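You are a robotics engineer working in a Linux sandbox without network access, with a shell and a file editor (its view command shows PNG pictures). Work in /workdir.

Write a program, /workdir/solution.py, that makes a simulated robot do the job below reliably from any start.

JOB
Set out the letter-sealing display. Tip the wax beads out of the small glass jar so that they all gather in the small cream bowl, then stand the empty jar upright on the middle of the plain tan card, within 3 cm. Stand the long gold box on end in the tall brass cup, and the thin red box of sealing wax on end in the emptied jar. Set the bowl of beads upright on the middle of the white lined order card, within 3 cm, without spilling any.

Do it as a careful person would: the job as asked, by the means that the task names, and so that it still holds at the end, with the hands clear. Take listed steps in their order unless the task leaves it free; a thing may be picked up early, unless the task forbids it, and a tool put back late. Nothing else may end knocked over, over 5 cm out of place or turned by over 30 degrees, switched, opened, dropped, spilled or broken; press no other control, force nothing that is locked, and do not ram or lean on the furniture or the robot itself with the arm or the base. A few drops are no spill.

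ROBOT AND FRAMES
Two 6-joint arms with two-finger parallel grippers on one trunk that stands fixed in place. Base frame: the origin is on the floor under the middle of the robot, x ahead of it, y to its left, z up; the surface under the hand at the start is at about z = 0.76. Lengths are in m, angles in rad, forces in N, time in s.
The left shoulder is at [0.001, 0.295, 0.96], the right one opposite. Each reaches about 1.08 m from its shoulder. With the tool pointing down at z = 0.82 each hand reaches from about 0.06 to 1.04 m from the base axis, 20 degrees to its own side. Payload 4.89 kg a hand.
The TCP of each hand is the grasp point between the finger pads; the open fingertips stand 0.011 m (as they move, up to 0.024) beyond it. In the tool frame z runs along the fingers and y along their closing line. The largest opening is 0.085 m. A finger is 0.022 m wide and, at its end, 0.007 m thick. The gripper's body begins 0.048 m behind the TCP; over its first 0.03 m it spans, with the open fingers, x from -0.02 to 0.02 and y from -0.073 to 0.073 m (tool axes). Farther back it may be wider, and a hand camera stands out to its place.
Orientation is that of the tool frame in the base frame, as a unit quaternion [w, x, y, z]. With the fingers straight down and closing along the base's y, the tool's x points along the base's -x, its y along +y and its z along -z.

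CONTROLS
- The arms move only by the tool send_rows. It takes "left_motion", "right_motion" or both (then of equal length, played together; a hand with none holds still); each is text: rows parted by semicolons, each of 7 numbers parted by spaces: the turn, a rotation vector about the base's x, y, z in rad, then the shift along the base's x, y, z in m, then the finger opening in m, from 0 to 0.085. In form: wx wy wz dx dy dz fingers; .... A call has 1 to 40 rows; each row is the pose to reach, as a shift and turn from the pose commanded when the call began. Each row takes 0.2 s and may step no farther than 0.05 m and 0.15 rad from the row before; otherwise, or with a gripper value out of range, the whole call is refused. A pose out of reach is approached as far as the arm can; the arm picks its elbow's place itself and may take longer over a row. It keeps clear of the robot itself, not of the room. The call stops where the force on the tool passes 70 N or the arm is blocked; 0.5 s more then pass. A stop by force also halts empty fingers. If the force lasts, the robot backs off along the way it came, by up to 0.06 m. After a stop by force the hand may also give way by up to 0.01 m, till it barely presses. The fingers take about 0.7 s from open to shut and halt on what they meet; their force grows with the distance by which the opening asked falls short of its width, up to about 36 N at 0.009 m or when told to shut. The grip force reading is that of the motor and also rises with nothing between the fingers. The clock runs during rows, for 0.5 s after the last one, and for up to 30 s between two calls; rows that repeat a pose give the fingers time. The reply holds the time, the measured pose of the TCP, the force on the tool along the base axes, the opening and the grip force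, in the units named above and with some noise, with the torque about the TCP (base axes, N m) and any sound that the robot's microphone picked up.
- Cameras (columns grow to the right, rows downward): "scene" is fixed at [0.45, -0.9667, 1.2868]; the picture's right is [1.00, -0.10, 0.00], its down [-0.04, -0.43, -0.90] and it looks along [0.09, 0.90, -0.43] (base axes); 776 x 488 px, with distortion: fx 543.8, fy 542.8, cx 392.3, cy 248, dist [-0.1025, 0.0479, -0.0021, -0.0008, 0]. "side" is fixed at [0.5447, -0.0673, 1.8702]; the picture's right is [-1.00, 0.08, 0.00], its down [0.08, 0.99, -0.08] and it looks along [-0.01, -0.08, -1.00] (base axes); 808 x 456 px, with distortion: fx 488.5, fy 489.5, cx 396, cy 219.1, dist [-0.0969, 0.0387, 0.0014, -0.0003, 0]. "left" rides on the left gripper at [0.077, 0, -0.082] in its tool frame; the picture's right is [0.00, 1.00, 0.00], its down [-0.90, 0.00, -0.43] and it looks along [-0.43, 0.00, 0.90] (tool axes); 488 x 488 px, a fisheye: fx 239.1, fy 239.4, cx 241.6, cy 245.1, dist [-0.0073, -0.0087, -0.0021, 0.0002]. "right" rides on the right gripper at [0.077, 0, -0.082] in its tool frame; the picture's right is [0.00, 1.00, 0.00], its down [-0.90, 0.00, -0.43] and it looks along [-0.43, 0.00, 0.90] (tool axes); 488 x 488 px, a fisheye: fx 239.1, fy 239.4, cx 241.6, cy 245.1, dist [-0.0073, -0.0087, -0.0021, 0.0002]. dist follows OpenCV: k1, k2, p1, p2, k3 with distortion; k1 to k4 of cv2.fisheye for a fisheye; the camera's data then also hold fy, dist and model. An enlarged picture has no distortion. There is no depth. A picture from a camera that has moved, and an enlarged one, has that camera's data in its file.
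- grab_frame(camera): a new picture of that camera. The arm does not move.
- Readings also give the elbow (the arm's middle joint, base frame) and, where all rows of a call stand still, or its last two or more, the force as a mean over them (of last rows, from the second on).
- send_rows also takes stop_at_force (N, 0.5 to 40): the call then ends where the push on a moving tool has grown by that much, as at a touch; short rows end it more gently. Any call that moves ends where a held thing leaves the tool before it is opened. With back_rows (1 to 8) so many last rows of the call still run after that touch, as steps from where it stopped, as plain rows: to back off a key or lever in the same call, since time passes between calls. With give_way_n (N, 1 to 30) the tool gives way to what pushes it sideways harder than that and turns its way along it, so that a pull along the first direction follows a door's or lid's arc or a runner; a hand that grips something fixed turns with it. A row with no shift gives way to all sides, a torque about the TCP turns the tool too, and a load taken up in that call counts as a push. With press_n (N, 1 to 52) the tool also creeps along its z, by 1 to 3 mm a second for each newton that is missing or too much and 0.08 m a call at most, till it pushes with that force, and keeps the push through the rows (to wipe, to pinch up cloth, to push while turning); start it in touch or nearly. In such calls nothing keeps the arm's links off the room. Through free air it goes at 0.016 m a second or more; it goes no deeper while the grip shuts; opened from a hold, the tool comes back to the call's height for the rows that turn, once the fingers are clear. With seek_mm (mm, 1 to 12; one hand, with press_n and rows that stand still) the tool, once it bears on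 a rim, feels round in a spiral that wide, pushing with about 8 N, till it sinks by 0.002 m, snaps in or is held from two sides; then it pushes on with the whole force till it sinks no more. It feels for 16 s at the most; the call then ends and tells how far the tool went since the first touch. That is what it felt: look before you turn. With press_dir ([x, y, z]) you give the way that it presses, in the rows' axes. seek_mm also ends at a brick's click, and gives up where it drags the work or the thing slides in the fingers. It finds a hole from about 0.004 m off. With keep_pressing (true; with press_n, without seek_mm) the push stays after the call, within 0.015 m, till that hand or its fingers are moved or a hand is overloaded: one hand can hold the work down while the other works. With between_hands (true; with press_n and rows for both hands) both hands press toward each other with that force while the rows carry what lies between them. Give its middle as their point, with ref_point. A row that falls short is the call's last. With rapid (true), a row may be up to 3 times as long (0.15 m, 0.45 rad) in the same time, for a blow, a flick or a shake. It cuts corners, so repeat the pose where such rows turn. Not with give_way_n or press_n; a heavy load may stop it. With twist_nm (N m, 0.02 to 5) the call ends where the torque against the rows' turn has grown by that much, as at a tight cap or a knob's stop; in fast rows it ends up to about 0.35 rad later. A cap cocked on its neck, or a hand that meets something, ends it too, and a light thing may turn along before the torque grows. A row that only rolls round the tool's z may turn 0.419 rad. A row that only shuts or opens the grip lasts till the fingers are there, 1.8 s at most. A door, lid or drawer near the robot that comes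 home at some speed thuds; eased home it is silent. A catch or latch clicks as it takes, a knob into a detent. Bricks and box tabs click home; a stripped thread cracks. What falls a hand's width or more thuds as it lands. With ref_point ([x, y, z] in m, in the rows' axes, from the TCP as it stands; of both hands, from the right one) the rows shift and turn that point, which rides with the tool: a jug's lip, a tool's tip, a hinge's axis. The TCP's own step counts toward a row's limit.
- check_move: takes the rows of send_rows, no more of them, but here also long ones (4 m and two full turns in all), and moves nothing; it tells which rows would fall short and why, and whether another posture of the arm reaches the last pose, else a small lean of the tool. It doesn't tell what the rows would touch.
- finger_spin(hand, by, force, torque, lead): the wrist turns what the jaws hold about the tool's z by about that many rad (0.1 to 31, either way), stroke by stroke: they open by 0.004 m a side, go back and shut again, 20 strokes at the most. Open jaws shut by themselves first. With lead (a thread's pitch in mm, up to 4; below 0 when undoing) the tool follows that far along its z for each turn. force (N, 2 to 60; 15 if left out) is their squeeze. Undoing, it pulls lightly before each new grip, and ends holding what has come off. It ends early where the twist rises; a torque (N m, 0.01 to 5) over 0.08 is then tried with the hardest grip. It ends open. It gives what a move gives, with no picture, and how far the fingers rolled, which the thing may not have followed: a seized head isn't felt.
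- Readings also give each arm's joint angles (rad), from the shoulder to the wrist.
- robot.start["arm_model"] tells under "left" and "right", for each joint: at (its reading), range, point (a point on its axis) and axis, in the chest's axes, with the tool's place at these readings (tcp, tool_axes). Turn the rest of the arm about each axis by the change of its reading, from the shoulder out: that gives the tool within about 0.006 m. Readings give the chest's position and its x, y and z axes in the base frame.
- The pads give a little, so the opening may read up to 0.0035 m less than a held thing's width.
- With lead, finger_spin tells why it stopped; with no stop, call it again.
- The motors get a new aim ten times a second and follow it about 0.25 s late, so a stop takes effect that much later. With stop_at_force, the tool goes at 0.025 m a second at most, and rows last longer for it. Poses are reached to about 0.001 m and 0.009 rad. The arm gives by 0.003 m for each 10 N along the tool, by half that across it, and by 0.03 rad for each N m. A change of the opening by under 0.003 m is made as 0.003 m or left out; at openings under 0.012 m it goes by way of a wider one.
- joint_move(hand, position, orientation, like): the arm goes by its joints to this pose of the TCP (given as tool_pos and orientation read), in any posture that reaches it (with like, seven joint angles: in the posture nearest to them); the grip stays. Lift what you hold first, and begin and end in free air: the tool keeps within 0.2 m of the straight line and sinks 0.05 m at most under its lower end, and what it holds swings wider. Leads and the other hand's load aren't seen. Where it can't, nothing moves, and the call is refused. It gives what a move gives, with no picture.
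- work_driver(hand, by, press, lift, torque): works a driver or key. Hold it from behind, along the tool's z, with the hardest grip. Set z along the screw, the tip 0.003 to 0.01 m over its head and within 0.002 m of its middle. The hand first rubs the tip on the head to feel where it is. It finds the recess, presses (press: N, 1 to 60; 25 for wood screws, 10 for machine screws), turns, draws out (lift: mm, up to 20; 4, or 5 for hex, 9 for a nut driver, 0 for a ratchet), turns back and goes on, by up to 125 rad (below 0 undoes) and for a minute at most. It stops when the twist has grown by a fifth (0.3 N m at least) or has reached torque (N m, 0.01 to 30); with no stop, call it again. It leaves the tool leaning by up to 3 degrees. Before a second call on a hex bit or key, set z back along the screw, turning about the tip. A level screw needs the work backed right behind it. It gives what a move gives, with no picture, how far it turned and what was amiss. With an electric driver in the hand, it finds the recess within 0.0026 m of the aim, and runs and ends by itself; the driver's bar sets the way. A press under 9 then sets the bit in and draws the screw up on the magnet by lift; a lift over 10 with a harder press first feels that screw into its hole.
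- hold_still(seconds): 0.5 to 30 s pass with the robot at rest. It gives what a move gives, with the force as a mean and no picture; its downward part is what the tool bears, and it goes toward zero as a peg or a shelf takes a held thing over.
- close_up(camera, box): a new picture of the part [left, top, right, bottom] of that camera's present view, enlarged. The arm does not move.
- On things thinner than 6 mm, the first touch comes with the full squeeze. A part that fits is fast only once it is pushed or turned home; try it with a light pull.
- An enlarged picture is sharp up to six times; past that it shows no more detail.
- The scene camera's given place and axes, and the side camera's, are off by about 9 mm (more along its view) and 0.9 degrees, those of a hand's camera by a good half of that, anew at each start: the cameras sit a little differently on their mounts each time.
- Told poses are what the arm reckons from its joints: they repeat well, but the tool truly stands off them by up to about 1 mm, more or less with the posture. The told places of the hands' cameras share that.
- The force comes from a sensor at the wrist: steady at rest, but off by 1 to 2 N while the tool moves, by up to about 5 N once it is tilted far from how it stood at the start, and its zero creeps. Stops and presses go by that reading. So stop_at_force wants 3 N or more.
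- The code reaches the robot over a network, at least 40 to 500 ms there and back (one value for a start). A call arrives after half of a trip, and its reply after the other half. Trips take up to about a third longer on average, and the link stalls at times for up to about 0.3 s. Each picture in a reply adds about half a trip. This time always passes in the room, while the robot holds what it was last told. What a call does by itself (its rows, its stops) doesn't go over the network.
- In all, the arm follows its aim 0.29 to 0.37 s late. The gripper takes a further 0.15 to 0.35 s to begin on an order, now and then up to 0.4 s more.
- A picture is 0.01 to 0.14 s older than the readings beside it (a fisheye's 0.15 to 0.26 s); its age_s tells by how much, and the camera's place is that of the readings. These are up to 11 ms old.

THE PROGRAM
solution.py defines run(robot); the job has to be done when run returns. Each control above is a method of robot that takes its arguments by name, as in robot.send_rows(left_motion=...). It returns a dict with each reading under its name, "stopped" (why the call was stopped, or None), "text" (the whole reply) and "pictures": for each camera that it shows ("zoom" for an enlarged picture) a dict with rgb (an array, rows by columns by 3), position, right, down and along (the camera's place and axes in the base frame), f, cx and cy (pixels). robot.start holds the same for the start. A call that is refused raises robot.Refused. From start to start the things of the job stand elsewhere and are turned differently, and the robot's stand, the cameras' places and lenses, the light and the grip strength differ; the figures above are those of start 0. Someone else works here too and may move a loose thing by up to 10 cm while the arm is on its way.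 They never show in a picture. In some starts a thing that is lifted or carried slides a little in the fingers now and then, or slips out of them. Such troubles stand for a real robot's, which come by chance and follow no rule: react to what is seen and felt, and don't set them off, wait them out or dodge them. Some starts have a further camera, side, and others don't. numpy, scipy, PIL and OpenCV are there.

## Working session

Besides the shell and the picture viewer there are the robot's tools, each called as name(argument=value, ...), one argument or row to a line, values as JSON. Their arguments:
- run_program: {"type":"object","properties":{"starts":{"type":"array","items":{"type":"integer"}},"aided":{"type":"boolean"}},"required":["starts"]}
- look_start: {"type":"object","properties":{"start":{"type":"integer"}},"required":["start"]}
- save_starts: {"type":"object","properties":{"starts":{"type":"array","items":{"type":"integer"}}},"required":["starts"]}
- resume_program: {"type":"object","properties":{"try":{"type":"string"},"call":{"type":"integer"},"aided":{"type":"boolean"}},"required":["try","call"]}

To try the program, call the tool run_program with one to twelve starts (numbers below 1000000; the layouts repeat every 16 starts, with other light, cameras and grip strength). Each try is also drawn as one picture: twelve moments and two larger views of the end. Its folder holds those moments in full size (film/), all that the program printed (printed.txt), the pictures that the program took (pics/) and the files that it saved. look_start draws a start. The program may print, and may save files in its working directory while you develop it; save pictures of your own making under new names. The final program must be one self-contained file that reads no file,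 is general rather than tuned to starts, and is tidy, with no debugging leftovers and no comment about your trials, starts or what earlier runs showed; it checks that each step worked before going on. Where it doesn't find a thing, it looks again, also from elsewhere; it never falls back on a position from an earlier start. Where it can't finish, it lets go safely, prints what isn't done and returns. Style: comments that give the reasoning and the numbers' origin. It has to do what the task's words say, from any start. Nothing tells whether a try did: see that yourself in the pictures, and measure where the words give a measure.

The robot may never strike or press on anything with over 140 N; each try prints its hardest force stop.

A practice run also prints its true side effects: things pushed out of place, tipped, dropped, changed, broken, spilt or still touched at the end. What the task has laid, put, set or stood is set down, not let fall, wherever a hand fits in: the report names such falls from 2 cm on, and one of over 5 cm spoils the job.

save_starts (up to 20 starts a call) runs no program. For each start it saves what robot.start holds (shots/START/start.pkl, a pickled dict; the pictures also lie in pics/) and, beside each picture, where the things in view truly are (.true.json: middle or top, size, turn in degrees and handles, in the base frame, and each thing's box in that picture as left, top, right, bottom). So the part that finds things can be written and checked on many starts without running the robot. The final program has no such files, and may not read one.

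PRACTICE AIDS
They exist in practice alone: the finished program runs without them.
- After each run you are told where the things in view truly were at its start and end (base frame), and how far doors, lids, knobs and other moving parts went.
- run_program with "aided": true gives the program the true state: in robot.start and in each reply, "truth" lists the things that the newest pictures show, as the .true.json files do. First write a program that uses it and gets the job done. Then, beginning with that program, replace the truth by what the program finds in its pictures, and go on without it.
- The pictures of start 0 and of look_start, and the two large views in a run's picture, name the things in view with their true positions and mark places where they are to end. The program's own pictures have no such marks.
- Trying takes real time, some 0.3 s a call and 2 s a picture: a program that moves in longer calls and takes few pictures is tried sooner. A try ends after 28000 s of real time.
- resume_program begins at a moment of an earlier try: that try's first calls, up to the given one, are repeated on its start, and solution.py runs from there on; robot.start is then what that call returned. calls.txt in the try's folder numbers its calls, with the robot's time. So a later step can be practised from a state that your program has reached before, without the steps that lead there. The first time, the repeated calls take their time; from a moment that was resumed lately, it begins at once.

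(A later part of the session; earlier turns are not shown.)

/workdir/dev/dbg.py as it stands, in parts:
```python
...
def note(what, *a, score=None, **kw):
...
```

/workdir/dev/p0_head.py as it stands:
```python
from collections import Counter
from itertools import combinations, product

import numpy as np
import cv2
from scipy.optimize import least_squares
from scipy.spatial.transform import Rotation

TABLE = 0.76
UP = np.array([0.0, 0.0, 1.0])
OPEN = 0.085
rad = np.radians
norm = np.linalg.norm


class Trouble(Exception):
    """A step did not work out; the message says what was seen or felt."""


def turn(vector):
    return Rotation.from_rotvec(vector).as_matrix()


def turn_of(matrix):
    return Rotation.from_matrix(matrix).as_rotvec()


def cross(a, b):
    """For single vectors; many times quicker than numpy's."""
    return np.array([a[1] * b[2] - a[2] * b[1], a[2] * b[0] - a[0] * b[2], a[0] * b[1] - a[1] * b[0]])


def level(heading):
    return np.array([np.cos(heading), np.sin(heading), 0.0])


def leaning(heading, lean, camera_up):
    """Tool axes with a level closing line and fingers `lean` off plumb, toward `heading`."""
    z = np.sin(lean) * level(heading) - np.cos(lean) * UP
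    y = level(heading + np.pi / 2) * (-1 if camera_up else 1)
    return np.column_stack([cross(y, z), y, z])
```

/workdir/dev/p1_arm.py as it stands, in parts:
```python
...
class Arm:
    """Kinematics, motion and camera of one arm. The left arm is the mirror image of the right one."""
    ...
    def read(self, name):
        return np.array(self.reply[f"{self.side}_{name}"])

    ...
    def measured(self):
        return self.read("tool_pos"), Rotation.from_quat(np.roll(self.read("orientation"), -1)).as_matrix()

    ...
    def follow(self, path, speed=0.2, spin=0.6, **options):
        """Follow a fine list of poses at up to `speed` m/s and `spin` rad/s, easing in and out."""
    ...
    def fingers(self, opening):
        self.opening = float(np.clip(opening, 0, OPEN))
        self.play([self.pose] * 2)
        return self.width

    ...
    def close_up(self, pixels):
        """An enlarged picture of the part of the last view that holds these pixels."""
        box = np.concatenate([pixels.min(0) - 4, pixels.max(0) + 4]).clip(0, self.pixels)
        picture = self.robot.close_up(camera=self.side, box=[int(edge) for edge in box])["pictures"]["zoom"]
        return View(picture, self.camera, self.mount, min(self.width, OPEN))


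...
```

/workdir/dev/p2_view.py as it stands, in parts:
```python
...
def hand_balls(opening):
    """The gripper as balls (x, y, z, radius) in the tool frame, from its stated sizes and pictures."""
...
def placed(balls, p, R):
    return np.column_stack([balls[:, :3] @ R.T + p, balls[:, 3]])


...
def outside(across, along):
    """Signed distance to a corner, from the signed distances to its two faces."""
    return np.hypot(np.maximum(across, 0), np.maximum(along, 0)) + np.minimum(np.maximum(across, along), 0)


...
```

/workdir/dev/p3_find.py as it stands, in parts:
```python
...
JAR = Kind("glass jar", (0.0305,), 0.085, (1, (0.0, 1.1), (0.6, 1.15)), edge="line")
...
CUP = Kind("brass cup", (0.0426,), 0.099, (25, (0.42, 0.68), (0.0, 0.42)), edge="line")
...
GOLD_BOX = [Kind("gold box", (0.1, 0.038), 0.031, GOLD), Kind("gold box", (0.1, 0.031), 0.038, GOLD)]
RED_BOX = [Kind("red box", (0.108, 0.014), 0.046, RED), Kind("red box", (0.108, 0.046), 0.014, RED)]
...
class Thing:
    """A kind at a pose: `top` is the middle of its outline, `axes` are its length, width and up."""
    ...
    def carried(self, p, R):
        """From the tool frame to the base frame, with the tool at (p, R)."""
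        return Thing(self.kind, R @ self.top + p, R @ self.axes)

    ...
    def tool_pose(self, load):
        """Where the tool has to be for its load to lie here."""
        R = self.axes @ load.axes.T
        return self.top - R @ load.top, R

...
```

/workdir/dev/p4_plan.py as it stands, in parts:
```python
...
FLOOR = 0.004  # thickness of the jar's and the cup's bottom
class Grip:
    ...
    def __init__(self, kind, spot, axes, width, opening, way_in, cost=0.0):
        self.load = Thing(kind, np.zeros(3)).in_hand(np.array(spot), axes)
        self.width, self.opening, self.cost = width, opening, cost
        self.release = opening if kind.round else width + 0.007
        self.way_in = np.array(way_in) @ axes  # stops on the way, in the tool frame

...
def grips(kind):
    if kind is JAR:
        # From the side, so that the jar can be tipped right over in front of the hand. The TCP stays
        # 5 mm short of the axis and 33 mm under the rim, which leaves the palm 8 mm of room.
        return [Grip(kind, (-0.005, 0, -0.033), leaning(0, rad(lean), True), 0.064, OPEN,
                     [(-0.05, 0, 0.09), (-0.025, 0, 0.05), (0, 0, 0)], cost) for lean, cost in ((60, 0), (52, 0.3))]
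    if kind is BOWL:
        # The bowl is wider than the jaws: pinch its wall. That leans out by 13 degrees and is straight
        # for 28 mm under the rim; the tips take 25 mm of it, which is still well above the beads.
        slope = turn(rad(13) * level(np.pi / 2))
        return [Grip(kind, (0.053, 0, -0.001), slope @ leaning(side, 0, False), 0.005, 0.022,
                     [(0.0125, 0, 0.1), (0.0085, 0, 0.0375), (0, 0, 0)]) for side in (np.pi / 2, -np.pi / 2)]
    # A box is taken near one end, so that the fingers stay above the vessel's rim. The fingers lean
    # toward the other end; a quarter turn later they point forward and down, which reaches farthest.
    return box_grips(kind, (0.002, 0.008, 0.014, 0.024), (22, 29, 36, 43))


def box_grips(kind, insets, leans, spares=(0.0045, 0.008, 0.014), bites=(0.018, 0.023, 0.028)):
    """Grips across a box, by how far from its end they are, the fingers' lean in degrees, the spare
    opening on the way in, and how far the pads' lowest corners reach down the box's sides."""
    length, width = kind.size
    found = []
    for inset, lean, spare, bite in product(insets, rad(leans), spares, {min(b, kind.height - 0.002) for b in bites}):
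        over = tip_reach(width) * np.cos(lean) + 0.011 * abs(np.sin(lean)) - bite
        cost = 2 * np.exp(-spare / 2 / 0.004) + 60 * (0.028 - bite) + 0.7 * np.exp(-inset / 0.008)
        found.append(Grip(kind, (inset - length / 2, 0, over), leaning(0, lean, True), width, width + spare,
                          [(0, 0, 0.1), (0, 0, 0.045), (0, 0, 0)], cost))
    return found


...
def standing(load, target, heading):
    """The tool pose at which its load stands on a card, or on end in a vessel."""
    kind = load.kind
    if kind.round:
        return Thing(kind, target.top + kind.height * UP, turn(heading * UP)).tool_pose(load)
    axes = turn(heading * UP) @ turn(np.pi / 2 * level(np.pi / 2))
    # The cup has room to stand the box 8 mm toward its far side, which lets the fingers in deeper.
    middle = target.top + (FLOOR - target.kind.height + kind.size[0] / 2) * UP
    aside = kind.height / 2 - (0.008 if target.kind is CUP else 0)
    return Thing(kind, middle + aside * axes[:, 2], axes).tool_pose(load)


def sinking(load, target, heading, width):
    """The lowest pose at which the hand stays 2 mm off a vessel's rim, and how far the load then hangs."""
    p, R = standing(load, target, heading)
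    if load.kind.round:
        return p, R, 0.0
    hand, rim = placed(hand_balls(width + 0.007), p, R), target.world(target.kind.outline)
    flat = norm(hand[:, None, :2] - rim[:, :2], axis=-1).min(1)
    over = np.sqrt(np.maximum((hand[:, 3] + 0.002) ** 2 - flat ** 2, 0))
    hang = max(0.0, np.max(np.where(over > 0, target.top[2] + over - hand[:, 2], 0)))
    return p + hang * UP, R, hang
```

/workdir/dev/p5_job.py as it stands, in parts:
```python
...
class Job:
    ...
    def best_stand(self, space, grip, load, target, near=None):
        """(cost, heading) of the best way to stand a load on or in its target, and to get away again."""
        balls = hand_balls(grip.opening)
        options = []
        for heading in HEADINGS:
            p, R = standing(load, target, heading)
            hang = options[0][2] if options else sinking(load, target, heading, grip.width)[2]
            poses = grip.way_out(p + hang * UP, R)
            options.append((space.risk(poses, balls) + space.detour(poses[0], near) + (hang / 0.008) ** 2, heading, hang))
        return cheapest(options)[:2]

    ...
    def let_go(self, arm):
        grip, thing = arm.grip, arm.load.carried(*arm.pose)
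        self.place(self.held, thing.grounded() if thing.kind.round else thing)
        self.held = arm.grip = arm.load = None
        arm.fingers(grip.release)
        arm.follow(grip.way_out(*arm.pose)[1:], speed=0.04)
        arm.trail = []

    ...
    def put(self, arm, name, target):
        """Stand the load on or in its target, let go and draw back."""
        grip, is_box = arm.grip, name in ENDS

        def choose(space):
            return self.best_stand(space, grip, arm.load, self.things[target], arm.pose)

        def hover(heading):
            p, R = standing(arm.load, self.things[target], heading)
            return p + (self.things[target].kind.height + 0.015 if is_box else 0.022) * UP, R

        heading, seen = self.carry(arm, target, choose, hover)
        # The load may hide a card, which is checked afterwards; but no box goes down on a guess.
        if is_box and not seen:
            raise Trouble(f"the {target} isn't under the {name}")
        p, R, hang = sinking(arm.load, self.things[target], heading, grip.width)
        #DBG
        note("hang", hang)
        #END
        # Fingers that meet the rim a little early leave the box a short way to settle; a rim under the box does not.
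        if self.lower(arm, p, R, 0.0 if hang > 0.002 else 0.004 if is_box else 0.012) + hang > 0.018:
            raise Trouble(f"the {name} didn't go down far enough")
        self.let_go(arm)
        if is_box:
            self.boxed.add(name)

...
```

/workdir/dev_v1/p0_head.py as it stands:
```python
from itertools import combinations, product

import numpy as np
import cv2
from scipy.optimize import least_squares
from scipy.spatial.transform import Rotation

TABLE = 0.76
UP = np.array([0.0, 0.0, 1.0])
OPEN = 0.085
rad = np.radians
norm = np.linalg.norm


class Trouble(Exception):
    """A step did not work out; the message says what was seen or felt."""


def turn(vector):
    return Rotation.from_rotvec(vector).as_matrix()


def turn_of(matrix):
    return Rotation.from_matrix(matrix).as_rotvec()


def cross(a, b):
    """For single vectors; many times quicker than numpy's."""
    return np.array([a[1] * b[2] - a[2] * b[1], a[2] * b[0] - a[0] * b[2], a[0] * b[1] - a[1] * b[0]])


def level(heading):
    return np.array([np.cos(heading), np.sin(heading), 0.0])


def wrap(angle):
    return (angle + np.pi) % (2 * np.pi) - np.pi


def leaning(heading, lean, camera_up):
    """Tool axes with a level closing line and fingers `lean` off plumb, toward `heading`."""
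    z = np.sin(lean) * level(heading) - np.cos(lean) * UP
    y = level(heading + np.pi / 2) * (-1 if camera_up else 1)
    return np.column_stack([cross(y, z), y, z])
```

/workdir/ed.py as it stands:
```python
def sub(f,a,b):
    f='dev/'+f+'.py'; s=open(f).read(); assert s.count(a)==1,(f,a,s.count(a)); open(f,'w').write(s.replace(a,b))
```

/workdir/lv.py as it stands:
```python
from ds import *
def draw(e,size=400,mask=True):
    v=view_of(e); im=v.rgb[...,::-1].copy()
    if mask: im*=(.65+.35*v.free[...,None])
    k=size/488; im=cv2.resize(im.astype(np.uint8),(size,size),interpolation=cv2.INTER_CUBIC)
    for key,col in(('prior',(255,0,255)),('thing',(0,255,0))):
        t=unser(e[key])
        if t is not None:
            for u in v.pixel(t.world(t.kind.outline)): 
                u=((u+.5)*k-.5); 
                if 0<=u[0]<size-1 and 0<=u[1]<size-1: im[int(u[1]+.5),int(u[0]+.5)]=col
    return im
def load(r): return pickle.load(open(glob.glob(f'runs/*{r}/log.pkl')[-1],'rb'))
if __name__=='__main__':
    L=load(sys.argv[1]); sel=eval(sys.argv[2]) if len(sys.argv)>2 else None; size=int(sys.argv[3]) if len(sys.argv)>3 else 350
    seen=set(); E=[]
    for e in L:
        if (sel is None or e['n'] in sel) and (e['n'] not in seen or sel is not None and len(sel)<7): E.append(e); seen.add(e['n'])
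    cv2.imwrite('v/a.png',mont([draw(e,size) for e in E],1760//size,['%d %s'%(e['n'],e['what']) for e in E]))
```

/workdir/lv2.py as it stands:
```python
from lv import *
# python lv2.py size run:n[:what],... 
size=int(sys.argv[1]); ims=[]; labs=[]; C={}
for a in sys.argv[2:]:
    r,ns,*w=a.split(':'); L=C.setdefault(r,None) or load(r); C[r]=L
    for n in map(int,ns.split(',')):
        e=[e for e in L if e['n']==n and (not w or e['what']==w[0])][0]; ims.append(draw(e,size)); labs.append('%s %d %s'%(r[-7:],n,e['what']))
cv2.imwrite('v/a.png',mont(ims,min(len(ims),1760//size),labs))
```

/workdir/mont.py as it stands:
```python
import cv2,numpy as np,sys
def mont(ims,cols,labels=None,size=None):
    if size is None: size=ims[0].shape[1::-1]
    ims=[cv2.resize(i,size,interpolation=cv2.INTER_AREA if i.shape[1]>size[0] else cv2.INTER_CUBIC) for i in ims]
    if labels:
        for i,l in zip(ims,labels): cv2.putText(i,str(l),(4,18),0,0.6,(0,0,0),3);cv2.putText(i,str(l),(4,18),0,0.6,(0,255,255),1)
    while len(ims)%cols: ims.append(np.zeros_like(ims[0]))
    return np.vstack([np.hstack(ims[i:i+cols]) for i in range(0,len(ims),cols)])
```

```bash
cd /workdir; sed -n '/grasp gold/,/seek/p' runs/017_start100/log.txt | cut -c1-170 | head -70; grep -H "TROUBLE" runs/017*/log.txt | cut -c1-150
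```

```text
#125 t263 grasp gold box cost 4.38 right head -1 lean 29 open 0.052 [0.7735 0.1319 0.7934]
#130 t281 spot gold box [0.817  0.1331 0.7755] err[-0.0 0.1 0.5] tilt 0 s1.00
#133 t284 spot gold box [0.8169 0.1326 0.7755] err[-0.1 -0.4 0.5] tilt 0 s1.00
#135 t291 width 0.0373 29.1
#138 t292 zoom  s1.73 panel 36.72
#138 t292 held gold box [0.8168 0.1338 0.7764] err[-0.2 0.8 1.4] tilt 0/0 d1.0 turn 0.2
#142 t298 zoom  s1.45 panel 36.72
#142 t298 held gold box [0.8012 0.1337 0.8919] err[-0.8 0.7 1.9] tilt 0/0 d0.6 turn 0.2
#142 t298 spot cup [ 0.975  -0.0282  0.764 ] err[1.0 -1.2 0.0] tilt None s1.00
#142 t298 aim cup 1.7584 192.0000
#146 t304 zoom  s0.85 panel 36.72
#146 t304 held gold box [0.8664 0.056  0.9788] err[-0.6 1.0 1.8] tilt 38/38 d0.4 turn 0.2
#146 t304 spot cup [ 0.9742 -0.0262  0.764 ] err[0.2 0.8 0.0] tilt None s1.00
#150 t310 zoom  s1.80 panel 36.72
#150 t310 held gold box [0.9233 0.0075 0.9811] err[3.3 1.5 -0.9] tilt 70/68 d4.9 turn 3.0
#150 t310 spot cup [ 0.9747 -0.0255  0.764 ] err[0.7 1.5 -46.0] tilt 0 s1.00
#154 t316 zoom  s1.25 panel 36.72
#154 t316 held gold box [ 0.9819 -0.0238  0.9237] err[-0.1 0.2 1.7] tilt 90/89 d4.6 turn 2.0
#154 t316 spot cup [ 0.976  -0.0257  0.764 ] err[2.0 1.3 -46.0] tilt 0 s1.00
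#155 t318 hang 0.0045
#157 t328 STOP send_rows stopped in row 9 (right hand): the force on the tool changed by as much as 
#157 t328 down 0.0015 [ 1.  -0.6  2.3] [0.02 0.15 0.05]
#159 t329 low gold box [ 0.9819 -0.0242  0.82  ] err[-0.1 -0.2 6.0] tilt 90
#162 t341 SOUND heard: thud
#164 t342 spot cup [0.9819 0.0603 0.764 ] err[129.9 132.3 -39.0] tilt 90 s0.05
#167 t346 spot cup [ 1.0259 -0.1304  0.764 ] err[173.9 -58.4 -39.0] tilt 90 s0.04
#170 t350 spot cup [0.9309 0.049  0.764 ] err[78.9 121.0 -39.0] tilt 90 s0.06
#173 t354 seek cup [1.0063 0.0602 0.764 ] err[154.3 132.2 -39.0] tilt 90 s0.06
runs/017_start100/log.txt:#218 t440 TROUBLE the cup isn't to be seen
runs/017_start100/log.txt:#265 t529 TROUBLE the cup isn't to be seen
runs/017_start100/log.txt:#312 t617 TROUBLE the cup isn't to be seen
runs/017_start100/log.txt:#359 t705 TROUBLE the cup isn't to be seen
```

```bash
cd /workdir; sed -n 155,165p runs/017_start100/calls.txt; python lv2.py 580 017_start100:154:spot 017_start100:159 017_start100:164; grep -h -B3 -A1 "^#[0-9]* t[0-9]* low gold" runs/01[347]*/log.txt | grep -E "hang|down|low" | cut -c1-110 | paste - - | head -40; ls runs/017_start100/film
```

```text
155 318.0 s send_rows
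156 324.5 s send_rows
157 327.7 s send_rows
158 328.9 s hold_still
159 329.2 s grab_frame
160 331.0 s send_rows
161 335.1 s send_rows
162 341.1 s send_rows
163 342.3 s hold_still
164 342.5 s grab_frame
165 344.8 s send_rows
#215 t345 hang 0.0000	#217 t354 STOP send_rows stopped in row 6 (right hand): the force on the tool changed by as much as 
#217 t354 down 0.0055 [ 3.2 -1.9  2.2] [0.14 0.3  0.28]	#219 t355 low gold box [ 1.0322 -0.0762  0.8199] err[1.2 0.8 5.9] tilt 89
#184 t334 hang 0.0072	#186 t343 down 0.0000 [ 1.1 -0.3  2.8] [0.04 0.12 0.02]
#188 t344 low gold box [ 0.9805 -0.0266  0.8212] err[-1.5 -0.6 -0.8] tilt 91	#142 t253 hang 0.0003
#144 t262 STOP send_rows stopped in row 11 (right hand): the force on the tool changed by as much as	#144 t262 down 0.0002 [-3.4 -2.3 -0.9] [ 0.1  -0.41  0.17]
#146 t263 low gold box [0.9831 0.0751 0.8144] err[0.1 -0.9 0.4] tilt 90	#178 t295 hang 0.0083
#180 t304 down 0.0000 [6.  4.5 1.9] [-0.29  0.43 -0.61]	#182 t305 low gold box [ 0.9812 -0.0261  0.8223] err[-1.8 -0.1 0.3] tilt 91
#135 t247 hang 0.0047	#137 t255 STOP send_rows stopped in row 9 (left hand): the force on the tool changed by as much as w
#137 t255 down 0.0027 [-0.6  1.4  3.6] [-0.12  0.14 -0.16]	#139 t256 low gold box [ 0.9816 -0.0778  0.8214] err[-0.4 -0.8 7.4] tilt 90
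#156 t305 hang 0.0077	#158 t314 down 0.0000 [ 0.2 -1.  -0.2] [0.04 0.16 0.12]
#160 t315 low gold box [ 0.9815 -0.028   0.8217] err[-0.5 -0.0 0.7] tilt 91	#137 t275 hang 0.0021
#139 t284 down 0.0000 [ 2.6 -0.3  0. ] [ 0.04  0.2  -0.28]	#141 t285 low gold box [ 0.9572 -0.0391  0.8161] err[0.2 -0.1 0.1] tilt 91
#140 t264 hang 0.0076	#142 t274 STOP send_rows stopped in row 9 (right hand): the force on the tool changed by as much as 
#142 t274 down 0.0011 [5.1 5.1 2.5] [-0.28  0.49 -0.49]	#144 t275 low gold box [0.9806 0.0252 0.8229] err[0.6 0.2 -0.1] tilt 92
#153 t285 hang 0.0075	#155 t294 down 0.0000 [ 1.2  1.3 -0.8] [-0.17 -0.05 -0.15]
#157 t295 low gold box [0.9801 0.0735 0.8215] err[-1.9 -0.5 -0.5] tilt 91	#149 t277 hang 0.0057
#151 t285 down 0.0000 [-0.5  2.3  1. ] [-0.16  0.1  -0.25]	#153 t286 low gold box [ 1.0322 -0.0262  0.8197] err[0.2 0.8 3.7] tilt 89
#155 t318 hang 0.0045	#157 t328 STOP send_rows stopped in row 9 (right hand): the force on the tool changed by as much as 
#157 t328 down 0.0015 [ 1.  -0.6  2.3] [0.02 0.15 0.05]	#159 t329 low gold box [ 0.9819 -0.0242  0.82  ] err[-0.1 -0.2 6.0] tilt 90
#150 t295 hang 0.0091	#152 t304 down 0.0000 [-3.5  1.7 -0.4] [-0.07 -0.19 -0.15]
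#154 t305 low gold box [ 0.9818 -0.0266  0.8231] err[-1.2 0.4 1.1] tilt 91	#133 t241 hang 0.0036
#135 t250 down 0.0000 [-1.6 -1.9 -1.1] [ 0.17 -0.26  0.27]	#137 t251 low gold box [ 1.0332 -0.1307  0.8176] err[-0.8 0.3 0.6] tilt 92
#144 t270 hang 0.0072	#146 t279 down 0.0000 [0.  1.6 1. ] [ 0.03  0.09 -0.15]
#148 t280 low gold box [ 0.9569 -0.0389  0.8212] err[-0.1 0.1 4.2] tilt 92	#140 t286 hang 0.0067
#142 t295 down 0.0000 [-1.7 -0.6  0.5] [-0.04 -0.23  0.  ]	#144 t296 low gold box [ 1.0319 -0.076   0.8207] err[-0.1 1.0 0.7] tilt 90
#155 t323 hang 0.0035	#157 t332 STOP send_rows stopped in row 7 (right hand): the force on the tool changed by as much as 
#157 t332 down 0.0043 [ 1.9 -1.3  0.2] [ 0.11 -0.04  0.16]	#159 t333 low gold box [ 0.982  -0.0256  0.822 ] err[3.0 0.4 8.0] tilt 89
#152 t322 hang 0.0065	#154 t332 down 0.0000 [ 0.4  3.4 -1.2] [-0.24  0.02 -0.42]
#156 t333 low gold box [ 0.9821 -0.0753  0.8205] err[-0.9 1.7 0.5] tilt 90	#136 t302 hang 0.0030
#138 t311 STOP send_rows stopped in row 9 (right hand): the force on the tool changed by as much as 	#138 t311 down 0.0021 [-0.3  1.3 -1.1] [-0.09 -0.33 -0.19]
#140 t313 low gold box [ 1.0326 -0.1275  0.8192] err[0.6 -0.5 5.2] tilt 91	
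00_0s.png
01_26s.png
02_63s.png
03_89s.png
04_138s.png
05_172s.png
06_226s.png
07_289s.png
08_362s.png
09_448s.png
10_591s.png
11_711s.png
```

View /workdir/v/a.png

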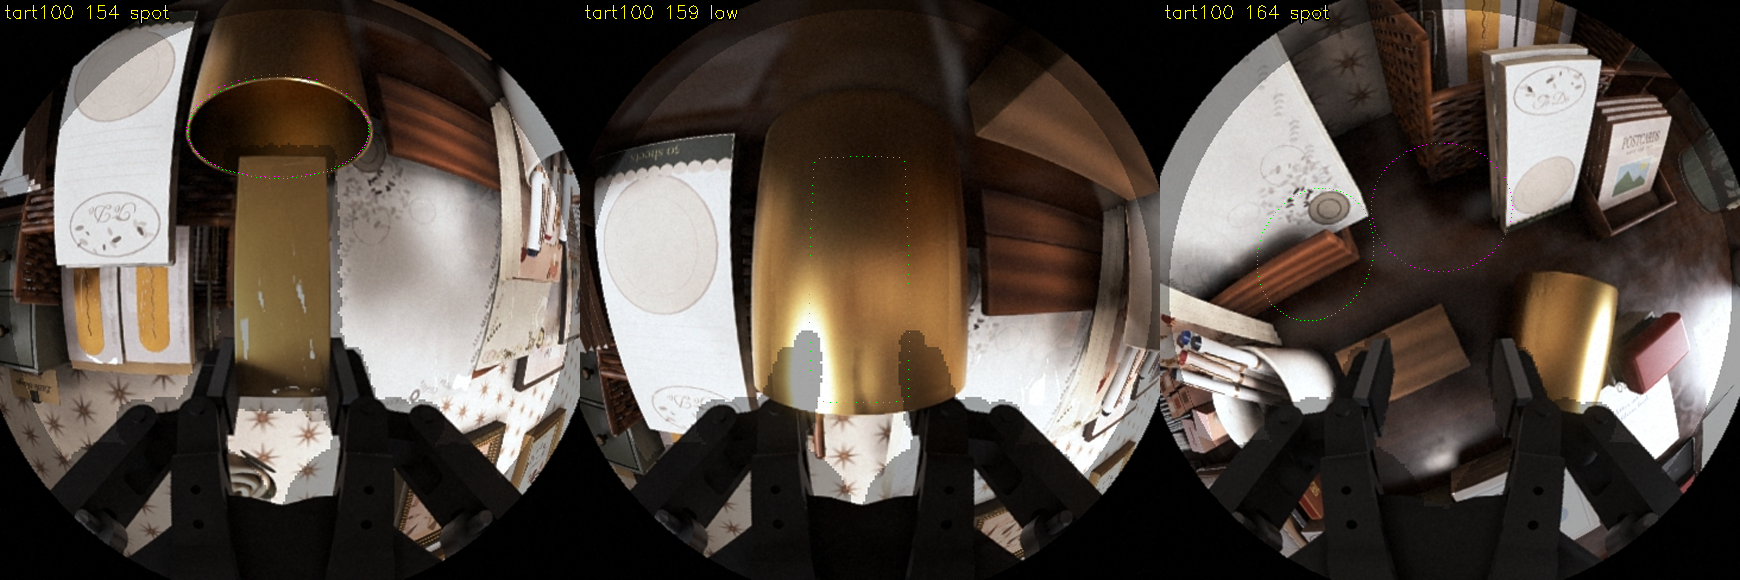

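```bash
cd /workdir; cat > dev/e5.py <<'EOF'

import pickle
class Fake:
    def __init__(s, robot, start): s.r = robot; s.start = start; s.Refused = robot.Refused
    def __getattr__(s, k): return getattr(s.r, k)
def run(robot):
    st = pickle.load(open('/workdir/shots/4/start.pkl', 'rb'))
    arm = Arm(Fake(robot, st), 'right')
    arm.reply = robot.hold_still(seconds=0.5); arm.p, arm.R = arm.measured(); arm.opening = 0.045
    def truth(tag):
        arm.reply = robot.hold_still(seconds=0.5)
        r = robot.grab_frame(camera='right')
        cv2.imwrite(f'{tag}_r.png', r['pictures']['right']['rgb'][..., ::-1])
        s = robot.close_up(camera='scene', box=[500, 100, 740, 300])
        cv2.imwrite(f'{tag}_s.png', s['pictures']['zoom']['rgb'][..., ::-1])
        print(tag, arm.read('tool_pos'), arm.width, arm.read('grip_force'), arm.read('wrist_force'), [(t['name'][:5], t.get('centre', t.get('top')), t.get('tilt')) for t in r['truth'] if t['name'] in ('brass cup', 'gold sticker box')])
    truth('a')
    arm.fingers(0.045); truth('b')
    for k in range(4):
        arm.follow([(arm.p + 0.02 * UP, arm.R)], speed=0.04); truth('c%d' % k)
EOF
cat dev/p0_head.py dev/p2_view.py dev/p3_find.py dev/p1_arm.py dev/p4_plan.py dev/e5.py > solution.py
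```

```text
(no output)
```

resume_program(
  try="017_start100",
  call=159,
  aided=true,
)

```text
start 100: the program ran to its end; ended at 351 s after 24 calls; force stops 0; side effects: brass cup was pushed out of place; brass cup is still touched; picture: runs/018_start100/film.png
truly, at the start (base frame, m): wax bead jar middle [0.332, -0.214, 0.802], turned -44.0 degrees; small bowl middle [0.315, -0.095, 0.784], turned 96.0 degrees; kraft card middle [0.5, 0.08, 0.76], turned -93.0 degrees; gold sticker box middle [0.817, 0.133, 0.775], turned -92.0 degrees; brass cup top [0.974, -0.027, 0.764], turned -90.0 degrees; sealing wax box middle [0.812, 0.172, 0.783], turned -90.0 degrees; bead jar top [0.332, -0.214, 0.764], turned -44.0 degrees; order card middle [0.7, -0.155, 0.76], turned -88.0 degrees; backing card middle [0.54, -0.31, 0.761], turned -92.0 degrees; small print middle [0.694, -0.32, 0.761], its own corners [[0.625, -0.278, 0.76], [0.628, -0.367, 0.76], [0.763, -0.363, 0.76], [0.76, -0.273, 0.76]], 100% lying open; ink pad middle [0.54, -0.18, 0.768], turned -90.0 degrees; sticker pack middle [0.582, 0.282, 0.825], turned -90.0 degrees; sticker pack middle [0.609, 0.284, 0.822], turned -90.0 degrees; paste pot lid middle [0.77, -0.45, 0.787], turned -90.0 degrees; sticker pack middle [0.538, 0.305, 0.821], turned -90.0 degrees; sticker pack middle [0.524, 0.3, 0.819], turned -90.0 degrees
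truly, at the end (base frame, m): wax bead jar middle [0.5, 0.081, 0.803], turned -26.0 degrees; small bowl middle [0.375, -0.109, 0.784], turned 94.0 degrees; kraft card middle [0.5, 0.08, 0.76], turned -93.0 degrees; gold sticker box middle [0.98, -0.023, 0.893], turned 102.0 degrees; brass cup top [0.972, -0.026, 0.843], turned -91.0 degrees; sealing wax box middle [0.829, 0.202, 0.783], turned -90.0 degrees; bead jar top [0.5, 0.081, 0.765], turned -26.0 degrees; order card middle [0.7, -0.155, 0.76], turned -88.0 degrees; brass cup middle [0.972, -0.026, 0.889], turned -91.0 degrees; paper rose middle [1.059, -0.05, 0.932], turned -87.0 degrees; list pad middle [0.993, -0.119, 0.836], turned -90.0 degrees; list pad middle [1.005, -0.119, 0.836], turned -90.0 degrees; brass page marker middle [1.086, -0.109, 0.874], turned -90.0 degrees; bud vase middle [1.09, -0.063, 0.84], turned -90.0 degrees; large letter pad middle [1.061, 0.124, 0.915], turned -90.0 degrees; sketchbook middle [1.095, -0.141, 0.88], turned -90.0 degrees
truly, parts that move: stamp frame slides from 0 (shut) to 14 (open) mm: -0 at the start, -0 to -0 on the way, -0 at the end; postal scale tare button slides from 0 (shut) to 2 (open) mm: -0 at the start, -0 to -0 on the way, -0 at the end
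a [ 0.9638 -0.0282  0.8641] 0.0373 28.9 [ 0.5 -0.9  1.6] [('gold ', [0.982, -0.024, 0.814], 90), ('brass', [0.974, -0.027, 0.764], None), ('brass', [0.974, -0.027, 0.81], 0)]
b [ 0.9638 -0.0282  0.8641] 0.0419 0.0 [ 0.7 -0.5  1.3] [('gold ', [0.981, -0.023, 0.814], 90), ('brass', [0.973, -0.026, 0.764], None), ('brass', [0.973, -0.026, 0.81], 0)]
c0 [ 0.9638 -0.0289  0.8833] 0.0419 0.1 [ 1.2  0.  -2.1] [('gold ', [0.981, -0.024, 0.833], 90), ('brass', [0.973, -0.027, 0.783], None), ('brass', [0.973, -0.027, 0.829], 0)]
c1 [ 0.9637 -0.0283  0.9031] 0.0419 0.2 [ 0.8 -0.7 -1.6] [('gold ', [0.98, -0.024, 0.853], 90), ('brass', [0.973, -0.027, 0.803], None), ('brass', [0.973, -0.027, 0.849], 0)]
c2 [ 0.9634 -0.0281  0.9234] 0.0419 0.0 [ 1.  -0.2 -1.7] [('gold ', [0.98, -0.023, 0.873], 90), ('brass', [0.972, -0.026, 0.823], None), ('brass', [0.973, -0.026, 0.869], 0)]
c3 [ 0.9634 -0.0276  0.9433] 0.0419 0.0 [ 0.7 -0.2 -2.1] [('gold ', [0.98, -0.023, 0.893], 90), ('brass', [0.972, -0.026, 0.843], None), ('brass', [0.972, -0.026, 0.889], 0)]
```

```bash
cd /workdir; cat > dev/e5.py <<'EOF'

import pickle
class Fake:
    def __init__(s, robot, start): s.r = robot; s.start = start; s.Refused = robot.Refused
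    def __getattr__(s, k): return getattr(s.r, k)
def run(robot):
    st = pickle.load(open('/workdir/shots/4/start.pkl', 'rb'))
    arm = Arm(Fake(robot, st), 'right')
    arm.reply = robot.hold_still(seconds=0.5); arm.p, arm.R = arm.measured(); arm.opening = 0.027
    out = []
    def truth(tag):
        arm.reply = robot.hold_still(seconds=0.5)
        r = robot.grab_frame(camera='right')
        cup = [t.get('centre', t.get('top')) for t in r['truth'] if t['name'] == 'brass cup']
        out.append((tag, *arm.measured(), arm.width, arm.read('wrist_force'), cup))
        print(tag, arm.read('tool_pos'), arm.width, arm.read('wrist_force'), cup[-1:])
        return np.array(cup[-1])
    c = truth('a')
    f = level(rad(12))
    for lean in (61, 47, 68):
        R = leaning(rad(12), rad(lean), False)
        arm.follow([(np.array([*(c[:2] - 0.01 * f[:2]), 0.89]), R)], speed=0.04, spin=0.2)
        arm.fingers(0.041)
        for z in (0.877, 0.873, 0.869, 0.866):
            s = arm.follow([(np.array([*(c[:2] - 0.01 * f[:2]), z]), R)], speed=0.02, stop_at_force=4)
            arm.fingers(0.05); 
            if arm.width > 0.048: arm.fingers(0.06)
            if arm.width > 0.058: arm.fingers(0.07)
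            c = truth('%d %.3f %s' % (lean, z, bool(s)))
            arm.fingers(0.04)
    pickle.dump(out, open('probe.pkl', 'wb'))
EOF
cat dev/p0_head.py dev/p2_view.py dev/p3_find.py dev/p1_arm.py dev/p4_plan.py dev/e5.py > solution.py
```

```text
(no output)
```

resume_program(
  try="017_start100",
  call=159,
  aided=true,
)

```text
start 100: the program ran to its end; ended at 473 s after 93 calls; force stops 0; side effects: none; picture: runs/019_start100/film.png
truly, at the start (base frame, m): wax bead jar middle [0.332, -0.214, 0.802], turned -44.0 degrees; small bowl middle [0.315, -0.095, 0.784], turned 96.0 degrees; kraft card middle [0.5, 0.08, 0.76], turned -93.0 degrees; gold sticker box middle [0.817, 0.133, 0.775], turned -92.0 degrees; brass cup top [0.974, -0.027, 0.764], turned -90.0 degrees; sealing wax box middle [0.812, 0.172, 0.783], turned -90.0 degrees; bead jar top [0.332, -0.214, 0.764], turned -44.0 degrees; order card middle [0.7, -0.155, 0.76], turned -88.0 degrees; backing card middle [0.54, -0.31, 0.761], turned -92.0 degrees; small print middle [0.694, -0.32, 0.761], its own corners [[0.625, -0.278, 0.76], [0.628, -0.367, 0.76], [0.763, -0.363, 0.76], [0.76, -0.273, 0.76]], 100% lying open; ink pad middle [0.54, -0.18, 0.768], turned -90.0 degrees; sticker pack middle [0.582, 0.282, 0.825], turned -90.0 degrees; sticker pack middle [0.609, 0.284, 0.822], turned -90.0 degrees; paste pot lid middle [0.77, -0.45, 0.787], turned -90.0 degrees; sticker pack middle [0.538, 0.305, 0.821], turned -90.0 degrees; sticker pack middle [0.524, 0.3, 0.819], turned -90.0 degrees
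truly, at the end (base frame, m): wax bead jar middle [0.5, 0.081, 0.803], turned -26.0 degrees; small bowl middle [0.375, -0.109, 0.784], turned 94.0 degrees; kraft card middle [0.5, 0.08, 0.76], turned -93.0 degrees; gold sticker box middle [0.948, -0.04, 0.814], turned 103.0 degrees; brass cup top [0.943, -0.041, 0.764], turned -91.0 degrees; sealing wax box middle [0.829, 0.202, 0.783], turned -90.0 degrees; bead jar top [0.5, 0.081, 0.765], turned -26.0 degrees; order card middle [0.7, -0.155, 0.76], turned -88.0 degrees; brass cup middle [0.943, -0.041, 0.81], turned -91.0 degrees; list pad middle [0.992, -0.12, 0.836], turned -90.0 degrees; list pad middle [1.005, -0.119, 0.836], turned -90.0 degrees; wooden stamp block middle [0.893, 0.05, 0.77], turned -89.0 degrees; bud vase middle [1.09, -0.063, 0.84], turned -90.0 degrees; self inking stamp middle [0.82, -0.13, 0.808], turned -90.0 degrees; brass page marker middle [1.086, -0.109, 0.874], turned -90.0 degrees; stamp frame middle [0.82, -0.13, 0.781], slid to -0.0 (shut 0.0, open 0.014)
truly, parts that move: stamp frame slides from 0 (shut) to 14 (open) mm: -0 at the start, -0 to -0 on the way, -0 at the end
a [ 0.9636 -0.0278  0.8642] 0.0373 [ 0.7 -0.6  1.6] [[0.974, -0.027, 0.81]]
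61 0.877 False [ 0.964  -0.0297  0.8765] 0.07 [ 1.1 -0.2 -1.3] [[0.973, -0.028, 0.81]]
61 0.873 False [ 0.9632 -0.0303  0.873 ] 0.07 [1.1 0.3 0.2] [[0.971, -0.029, 0.81]]
61 0.869 False [ 0.9603 -0.0315  0.871 ] 0.068 [-0.5 -0.5  4.5] [[0.966, -0.031, 0.81]]
61 0.866 True [ 0.9603 -0.0321  0.8742] 0.07 [ 1.3 -0.6  1.4] [[0.97, -0.031, 0.81]]
47 0.877 False [ 0.9609 -0.033   0.8765] 0.0697 [ 0.7 -0.2 -0.9] [[0.969, -0.032, 0.81]]
47 0.873 False [ 0.959  -0.0342  0.8733] 0.0713 [ 1.6 -0.2  2.5] [[0.966, -0.033, 0.81]]
47 0.869 False [ 0.9568 -0.0349  0.8687] 0.0716 [ 0.6 -0.4  1. ] [[0.96, -0.036, 0.81]]
47 0.866 False [ 0.951  -0.0378  0.8666] 0.0677 [-0.4  0.   2.4] [[0.951, -0.038, 0.81]]
68 0.877 False [ 0.9418 -0.0396  0.8774] 0.0704 [ 0.9 -0.5  1.1] [[0.951, -0.038, 0.81]]
68 0.873 False [ 0.9418 -0.0398  0.8726] 0.0704 [ 0.5 -0.5 -1.1] [[0.949, -0.039, 0.81]]
68 0.869 False [ 0.9394 -0.0411  0.8715] 0.07 [ 0.6 -0.3  5.5] [[0.947, -0.04, 0.81]]
68 0.866 False [ 0.9382 -0.0419  0.8701] 0.068 [-0.3 -1.6  5.4] [[0.943, -0.041, 0.81]]
```

```bash
cd /workdir; cat > t25.py <<'EOF'
from ds import *
def clearance(p,R,cup,opening,r=0.041,half=0.002):
    b=placed(hand_balls(opening),p,R); d=np.hypot(b[:,0]-cup[0],b[:,1]-cup[1])
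    g=outside(abs(d-r)-half,b[:,2]-0.859)-b[:,3]; k=g.argmin(); return g[k],hand_balls(opening)[k]
P=pickle.load(open('runs/019_start100/probe.pkl','rb'))
_,p,R,w,f,c=P[0]
print(np.degrees(np.arccos(-R[2,2])))
for o in (0.038,0.042,0.045): print(o,clearance(p,R,(0.9735,-0.0265),o))
def hang(load,width,aside,margin,spare):
    cup=Thing(CUP,[0,0,0.859]); kind=load.kind
    axes=turn(np.pi/2*level(np.pi/2)); middle=cup.top+(FLOOR-CUP.height+kind.size[0]/2)*UP
    p,R=Thing(kind,middle+(kind.height/2-aside)*axes[:,2],axes).tool_pose(load)
    for h in np.arange(0,0.05,0.0005):
        if all(clearance(p+h*UP,R,(0,0),o)[0]>margin for o in (width,width+spare)): return h
for aside,margin,spare in ((0.008,0.0,0.007),(0.008,0.003,0.005),(0.011,0.003,0.005)):
    print(aside,margin,spare)
    for inset in (0.002,0.008,0.014):
        print(inset,[[round(1000*hang(box_grips(GOLD_BOX[0],[inset],[lean],[0.008],[bite])[0].load,0.038,aside,margin,spare)) for bite in (0.018,0.023,0.028)] for lean in (22,29,36,43)])
EOF
OMP_NUM_THREADS=1 python t25.py; grep -h "grasp gold" runs/01[347]*/log.txt | cut -c1-120
```

```text
62.20715969131021
0.038 (np.float64(0.0024173562296233627), array([ 0.008 , -0.026 , -0.0221,  0.006 ]))
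0.042 (np.float64(0.001585638804775909), array([ 0.0035,  0.0315, -0.0016,  0.0035]))
0.045 (np.float64(0.0005706850854497974), array([ 0.0035,  0.033 , -0.0021,  0.0035]))
0.008 0.0 0.007
0.002 [[4, 2, 2], [2, 0, 0], [2, 0, 0], [2, 0, 0]]
0.008 [[10, 8, 8], [8, 6, 6], [8, 6, 2], [8, 3, 0]]
0.014 [[16, 14, 14], [14, 12, 12], [14, 12, 8], [14, 9, 6]]
0.008 0.003 0.005
0.002 [[7, 6, 6], [7, 5, 2], [9, 5, 4], [10, 6, 5]]
0.008 [[12, 12, 12], [13, 10, 8], [15, 11, 10], [16, 12, 11]]
0.014 [[18, 18, 18], [19, 16, 14], [21, 17, 16], [22, 18, 17]]
0.011 0.003 0.005
0.002 [[6, 6, 8], [6, 3, 8], [7, 2, 8], [7, 2, 8]]
0.008 [[12, 12, 14], [12, 9, 14], [12, 8, 14], [12, 8, 14]]
0.014 [[18, 18, 20], [18, 15, 20], [18, 14, 20], [18, 14, 20]]
#105 t213 grasp gold box cost 4.88 right head -2 lean 29 open 0.045 [0.8235 0.0842 0.7984]
#131 t267 grasp gold box cost 4.15 right head -1 lean 29 open 0.052 [0.7749 0.133  0.7984]
#116 t214 grasp gold box cost 4.77 right head 101 lean 22 open 0.052 [0.8249 0.0769 0.7983]
#133 t242 grasp gold box cost 4.19 right head -2 lean 29 open 0.052 [0.7756 0.1334 0.7984]
#105 t203 grasp gold box cost 3.41 left head -94 lean 36 open 0.046 [0.8121 0.0018 0.788 ]
#122 t249 grasp gold box cost 4.60 right head -2 lean 29 open 0.052 [0.773  0.1335 0.7984]
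#102 t214 grasp gold box cost 5.81 left head -89 lean 29 open 0.052 [0.8574 0.0694 0.7934]
#112 t238 grasp gold box cost 5.75 left head -89 lean 29 open 0.052 [0.8585 0.0678 0.7934]
#111 t220 grasp gold box cost 4.62 right head -1 lean 29 open 0.052 [0.774  0.1839 0.7984]
#123 t237 grasp gold box cost 4.53 right head -2 lean 36 open 0.052 [0.7725 0.2339 0.798 ]
#119 t229 grasp gold box cost 4.43 right head -2 lean 36 open 0.052 [0.8248 0.1326 0.798 ]
#125 t263 grasp gold box cost 4.38 right head -1 lean 29 open 0.052 [0.7735 0.1319 0.7934]
#120 t242 grasp gold box cost 4.55 right head -1 lean 29 open 0.052 [0.7729 0.1331 0.7984]
#108 t207 grasp gold box cost 3.61 right head 88 lean 36 open 0.052 [ 0.8649 -0.0638  0.798 ]
#102 t198 grasp gold box cost 5.02 left head 90 lean 12 open 0.042 [0.8583 0.0204 0.7877]
#119 t232 grasp gold box cost 2.96 left head -89 lean 29 open 0.052 [0.8772 0.0819 0.7987]
#111 t235 grasp gold box cost 5.58 right head -1 lean 29 open 0.042 [0.8245 0.0821 0.7984]
#125 t268 grasp gold box cost 4.60 right head -2 lean 29 open 0.052 [0.7744 0.1327 0.7984]
#122 t266 grasp gold box cost 4.35 right head -1 lean 36 open 0.052 [0.7751 0.0838 0.798 ]
#111 t258 grasp gold box cost 4.96 right head 95 lean 22 open 0.052 [ 0.8745 -0.1019  0.7983]
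```

```bash
cd /workdir; python - <<'EOF'
from ed import sub
s=open('dev/p4_plan.py').read()
a=s.index("def sinking(")
s=s[:a]+'''def sinking(load, target, heading, opening):
    """The lowest pose at which the opened hand stays 3 mm off a vessel's wall, and how far the load then hangs."""
    p, R = standing(load, target, heading)
    if load.kind.round:
        return p, R, 0.0
    hand = placed(hand_balls(opening), p, R)
    # The wall lies between 5 mm inside and 1 mm outside the bright line of the rim.
    beside = np.maximum(abs(target.beside(hand[:, :3]) + 0.002) - 0.003, 0)
    over = np.sqrt(np.maximum((hand[:, 3] + 0.003) ** 2 - beside ** 2, 0))
    hang = max(0.0, np.max(np.where(over > 0, target.top[2] + over - hand[:, 2], 0)))
    return p + hang * UP, R, hang
'''
open('dev/p4_plan.py','w').write(s)
sub('p4_plan','else width + 0.007','else width + 0.005')
sub('p4_plan','(0.002, 0.008, 0.014, 0.024), (22','(0.002, 0.006, 0.012, 0.022), (22')
sub('p4_plan','0.7 * np.exp(-inset / 0.008)','1.5 * np.exp(-inset / 0.008)')
sub('p4_plan','(0.008 if target.kind is CUP else 0)','(0.009 if target.kind is CUP else 0)')
sub('p4_plan','stand the box 8 mm toward','stand the box 9 mm toward')
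sub('p5_job','sinking(load, target, heading, grip.width)[2]','sinking(load, target, heading, grip.release)[2]')
sub('p5_job','heading, grip.width)\n','heading, grip.release)\n')
sub('p5_job','(hang / 0.008) ** 2','(hang / 0.011) ** 2')
sub('p5_job','+ hang > 0.018:','+ hang > 0.02:')
sub('p5_job','''        grip, thing = arm.grip, arm.load.carried(*arm.pose)
''','''        grip, thing, shut = arm.grip, arm.load.carried(*arm.pose), arm.opening
''')
sub('p5_job','''        arm.fingers(grip.release)
        arm.follow(grip.way_out''','''        # Fingers that fall short of their opening have jammed inside a rim, and would lift the vessel with them.
        for _ in range(3):
            if arm.fingers(grip.release) > grip.release - 0.0009:
                break
            #DBG
            note("JAM", arm.width)
            #END
            arm.fingers(shut)
            arm.follow([(arm.p + 0.004 * UP, arm.R)], speed=0.02)
        else:
            arm.fingers(grip.width + 0.002)
        #DBG
        note("released", arm.width, grip.release)
        #END
        arm.follow(grip.way_out''')
EOF
cat > t25.py <<'EOF'
from ds import *
for kind,T in ((GOLD_BOX[0],CUP),(RED_BOX[0],JAR),(GOLD_BOX[1],CUP),(RED_BOX[1],JAR)):
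  print(kind.size)
  for inset in (0.002,0.006,0.012,0.022):
    print(inset,[[round(1000*sinking(box_grips(kind,[inset],[lean],[0.008],[bite])[0].load,Thing(T,[0,0,0.859]),0,kind.size[1]+0.005)[2]) for bite in (0.018,0.023,0.028)] for lean in (22,29,36,43)])
EOF
OMP_NUM_THREADS=1 python t25.py; cat t5.py
```

```text
(0.1, 0.038)
0.002 [[8, 8, 9], [10, 9, 10], [11, 10, 11], [12, 11, 12]]
0.006 [[12, 12, 13], [14, 13, 14], [15, 14, 15], [16, 15, 16]]
0.012 [[18, 18, 19], [20, 19, 20], [21, 20, 21], [22, 21, 22]]
0.022 [[28, 28, 29], [30, 29, 30], [31, 30, 31], [32, 31, 32]]
(0.108, 0.014)
0.002 [[0, 0, 0], [0, 0, 0], [0, 0, 0], [1, 0, 0]]
0.006 [[0, 0, 0], [1, 0, 0], [3, 0, 0], [5, 2, 0]]
0.012 [[4, 2, 0], [7, 4, 1], [9, 5, 2], [11, 8, 4]]
0.022 [[14, 12, 10], [17, 14, 11], [19, 15, 12], [21, 18, 14]]
(0.1, 0.031)
0.002 [[7, 5, 5], [6, 4, 2], [7, 3, 0], [7, 2, 0]]
0.006 [[11, 9, 9], [10, 8, 6], [11, 7, 4], [11, 6, 2]]
0.012 [[17, 15, 15], [16, 14, 12], [17, 13, 10], [17, 12, 8]]
0.022 [[27, 25, 25], [26, 24, 22], [27, 23, 20], [27, 22, 18]]
(0.108, 0.046)
0.002 [[0, 0, 0], [0, 0, 0], [0, 0, 0], [0, 0, 0]]
0.006 [[0, 0, 0], [1, 1, 1], [2, 2, 2], [3, 3, 3]]
0.012 [[5, 5, 5], [7, 7, 7], [8, 8, 8], [9, 9, 9]]
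0.022 [[15, 15, 15], [17, 17, 17], [18, 18, 18], [19, 19, 19]]
from ds import *
D=np.degrees
for f in FS[int(sys.argv[1])::int(sys.argv[2])]:
    j=job_of(f); s=f.split('/')[1][9:].ljust(3); t0=time.time()
    def show(name,G):
        global s
        c,arm,g,t=G
        if arm is None: s+=' |'+name+' INF'; return
        sp=j.space(arm,name); r=sp.risk(g.poses(t),hand_balls(g.opening)); p,R=g.poses(t)[-1]
        s+=' |%s%s %.1f h%.0f'%(name[0],arm.side[0].upper(),c,D(np.arctan2(t.axes[1,0],t.axes[0,0])))
        s+=' l%.0f o%.0f i%.0f z%.0f g%.0f'%(D(np.arccos(-R[2,2])),1000*g.opening,1000*((p-t.top)@t.axes[:,0]+t.kind.size[0]/2),1000*(p[2]-t.top[2]),1000*sp.last[1].min())
    def shift(name,nb):
        global s
        G=j.any_grasp(name); show(name,G)
        c,arm,g,t=G
        if arm is None: return
        arm.p,arm.R=g.poses(t)[-1]; arm.grip=g; j.held=name; sh=j.best_shift(arm,j.things[nb]); j.held=None; s+=' sh %.0f,%.0f'%(*(1000*sh[:2]),); j.things[name]=t.moved(sh)
    j.things['jar']=Thing(JAR,j.things['tan card'].top+.085*UP)
    for name,target in(('gold box','cup'),('red box','jar')):
        other,=set(ENDS)-{name}; plan=lambda:j.best_grasp(name,grips(j.things[name].kind),j.to_stand(name,target))
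        if j.things[name].gap(j.things[other].balls(0.01,0)[:,:3]).min()<0.019: shift(other,name)
        s+=' a%.1f'%j.any_grasp(name)[0]
        if plan()[0]>j.any_grasp(name)[0]+5: s+=' CRAMPED'; shift(name,other)
        c,arm,g,t=G=plan(); show(name,G)
        if arm is None: continue
        c,h=j.best_stand(j.space(arm,name,target),g,g.load,j.things[target],g.poses(t)[-1]); s+=' S%.1f h%.0f'%(c,D(h))
        s+=' hang%.0f'%(1000*sinking(g.load,j.things[target],h,g.width)[2])
        j.things[name]=g.load.carried(*standing(g.load,j.things[target],h))
    print(s,'%.0fs'%(time.time()-t0),flush=True)
```

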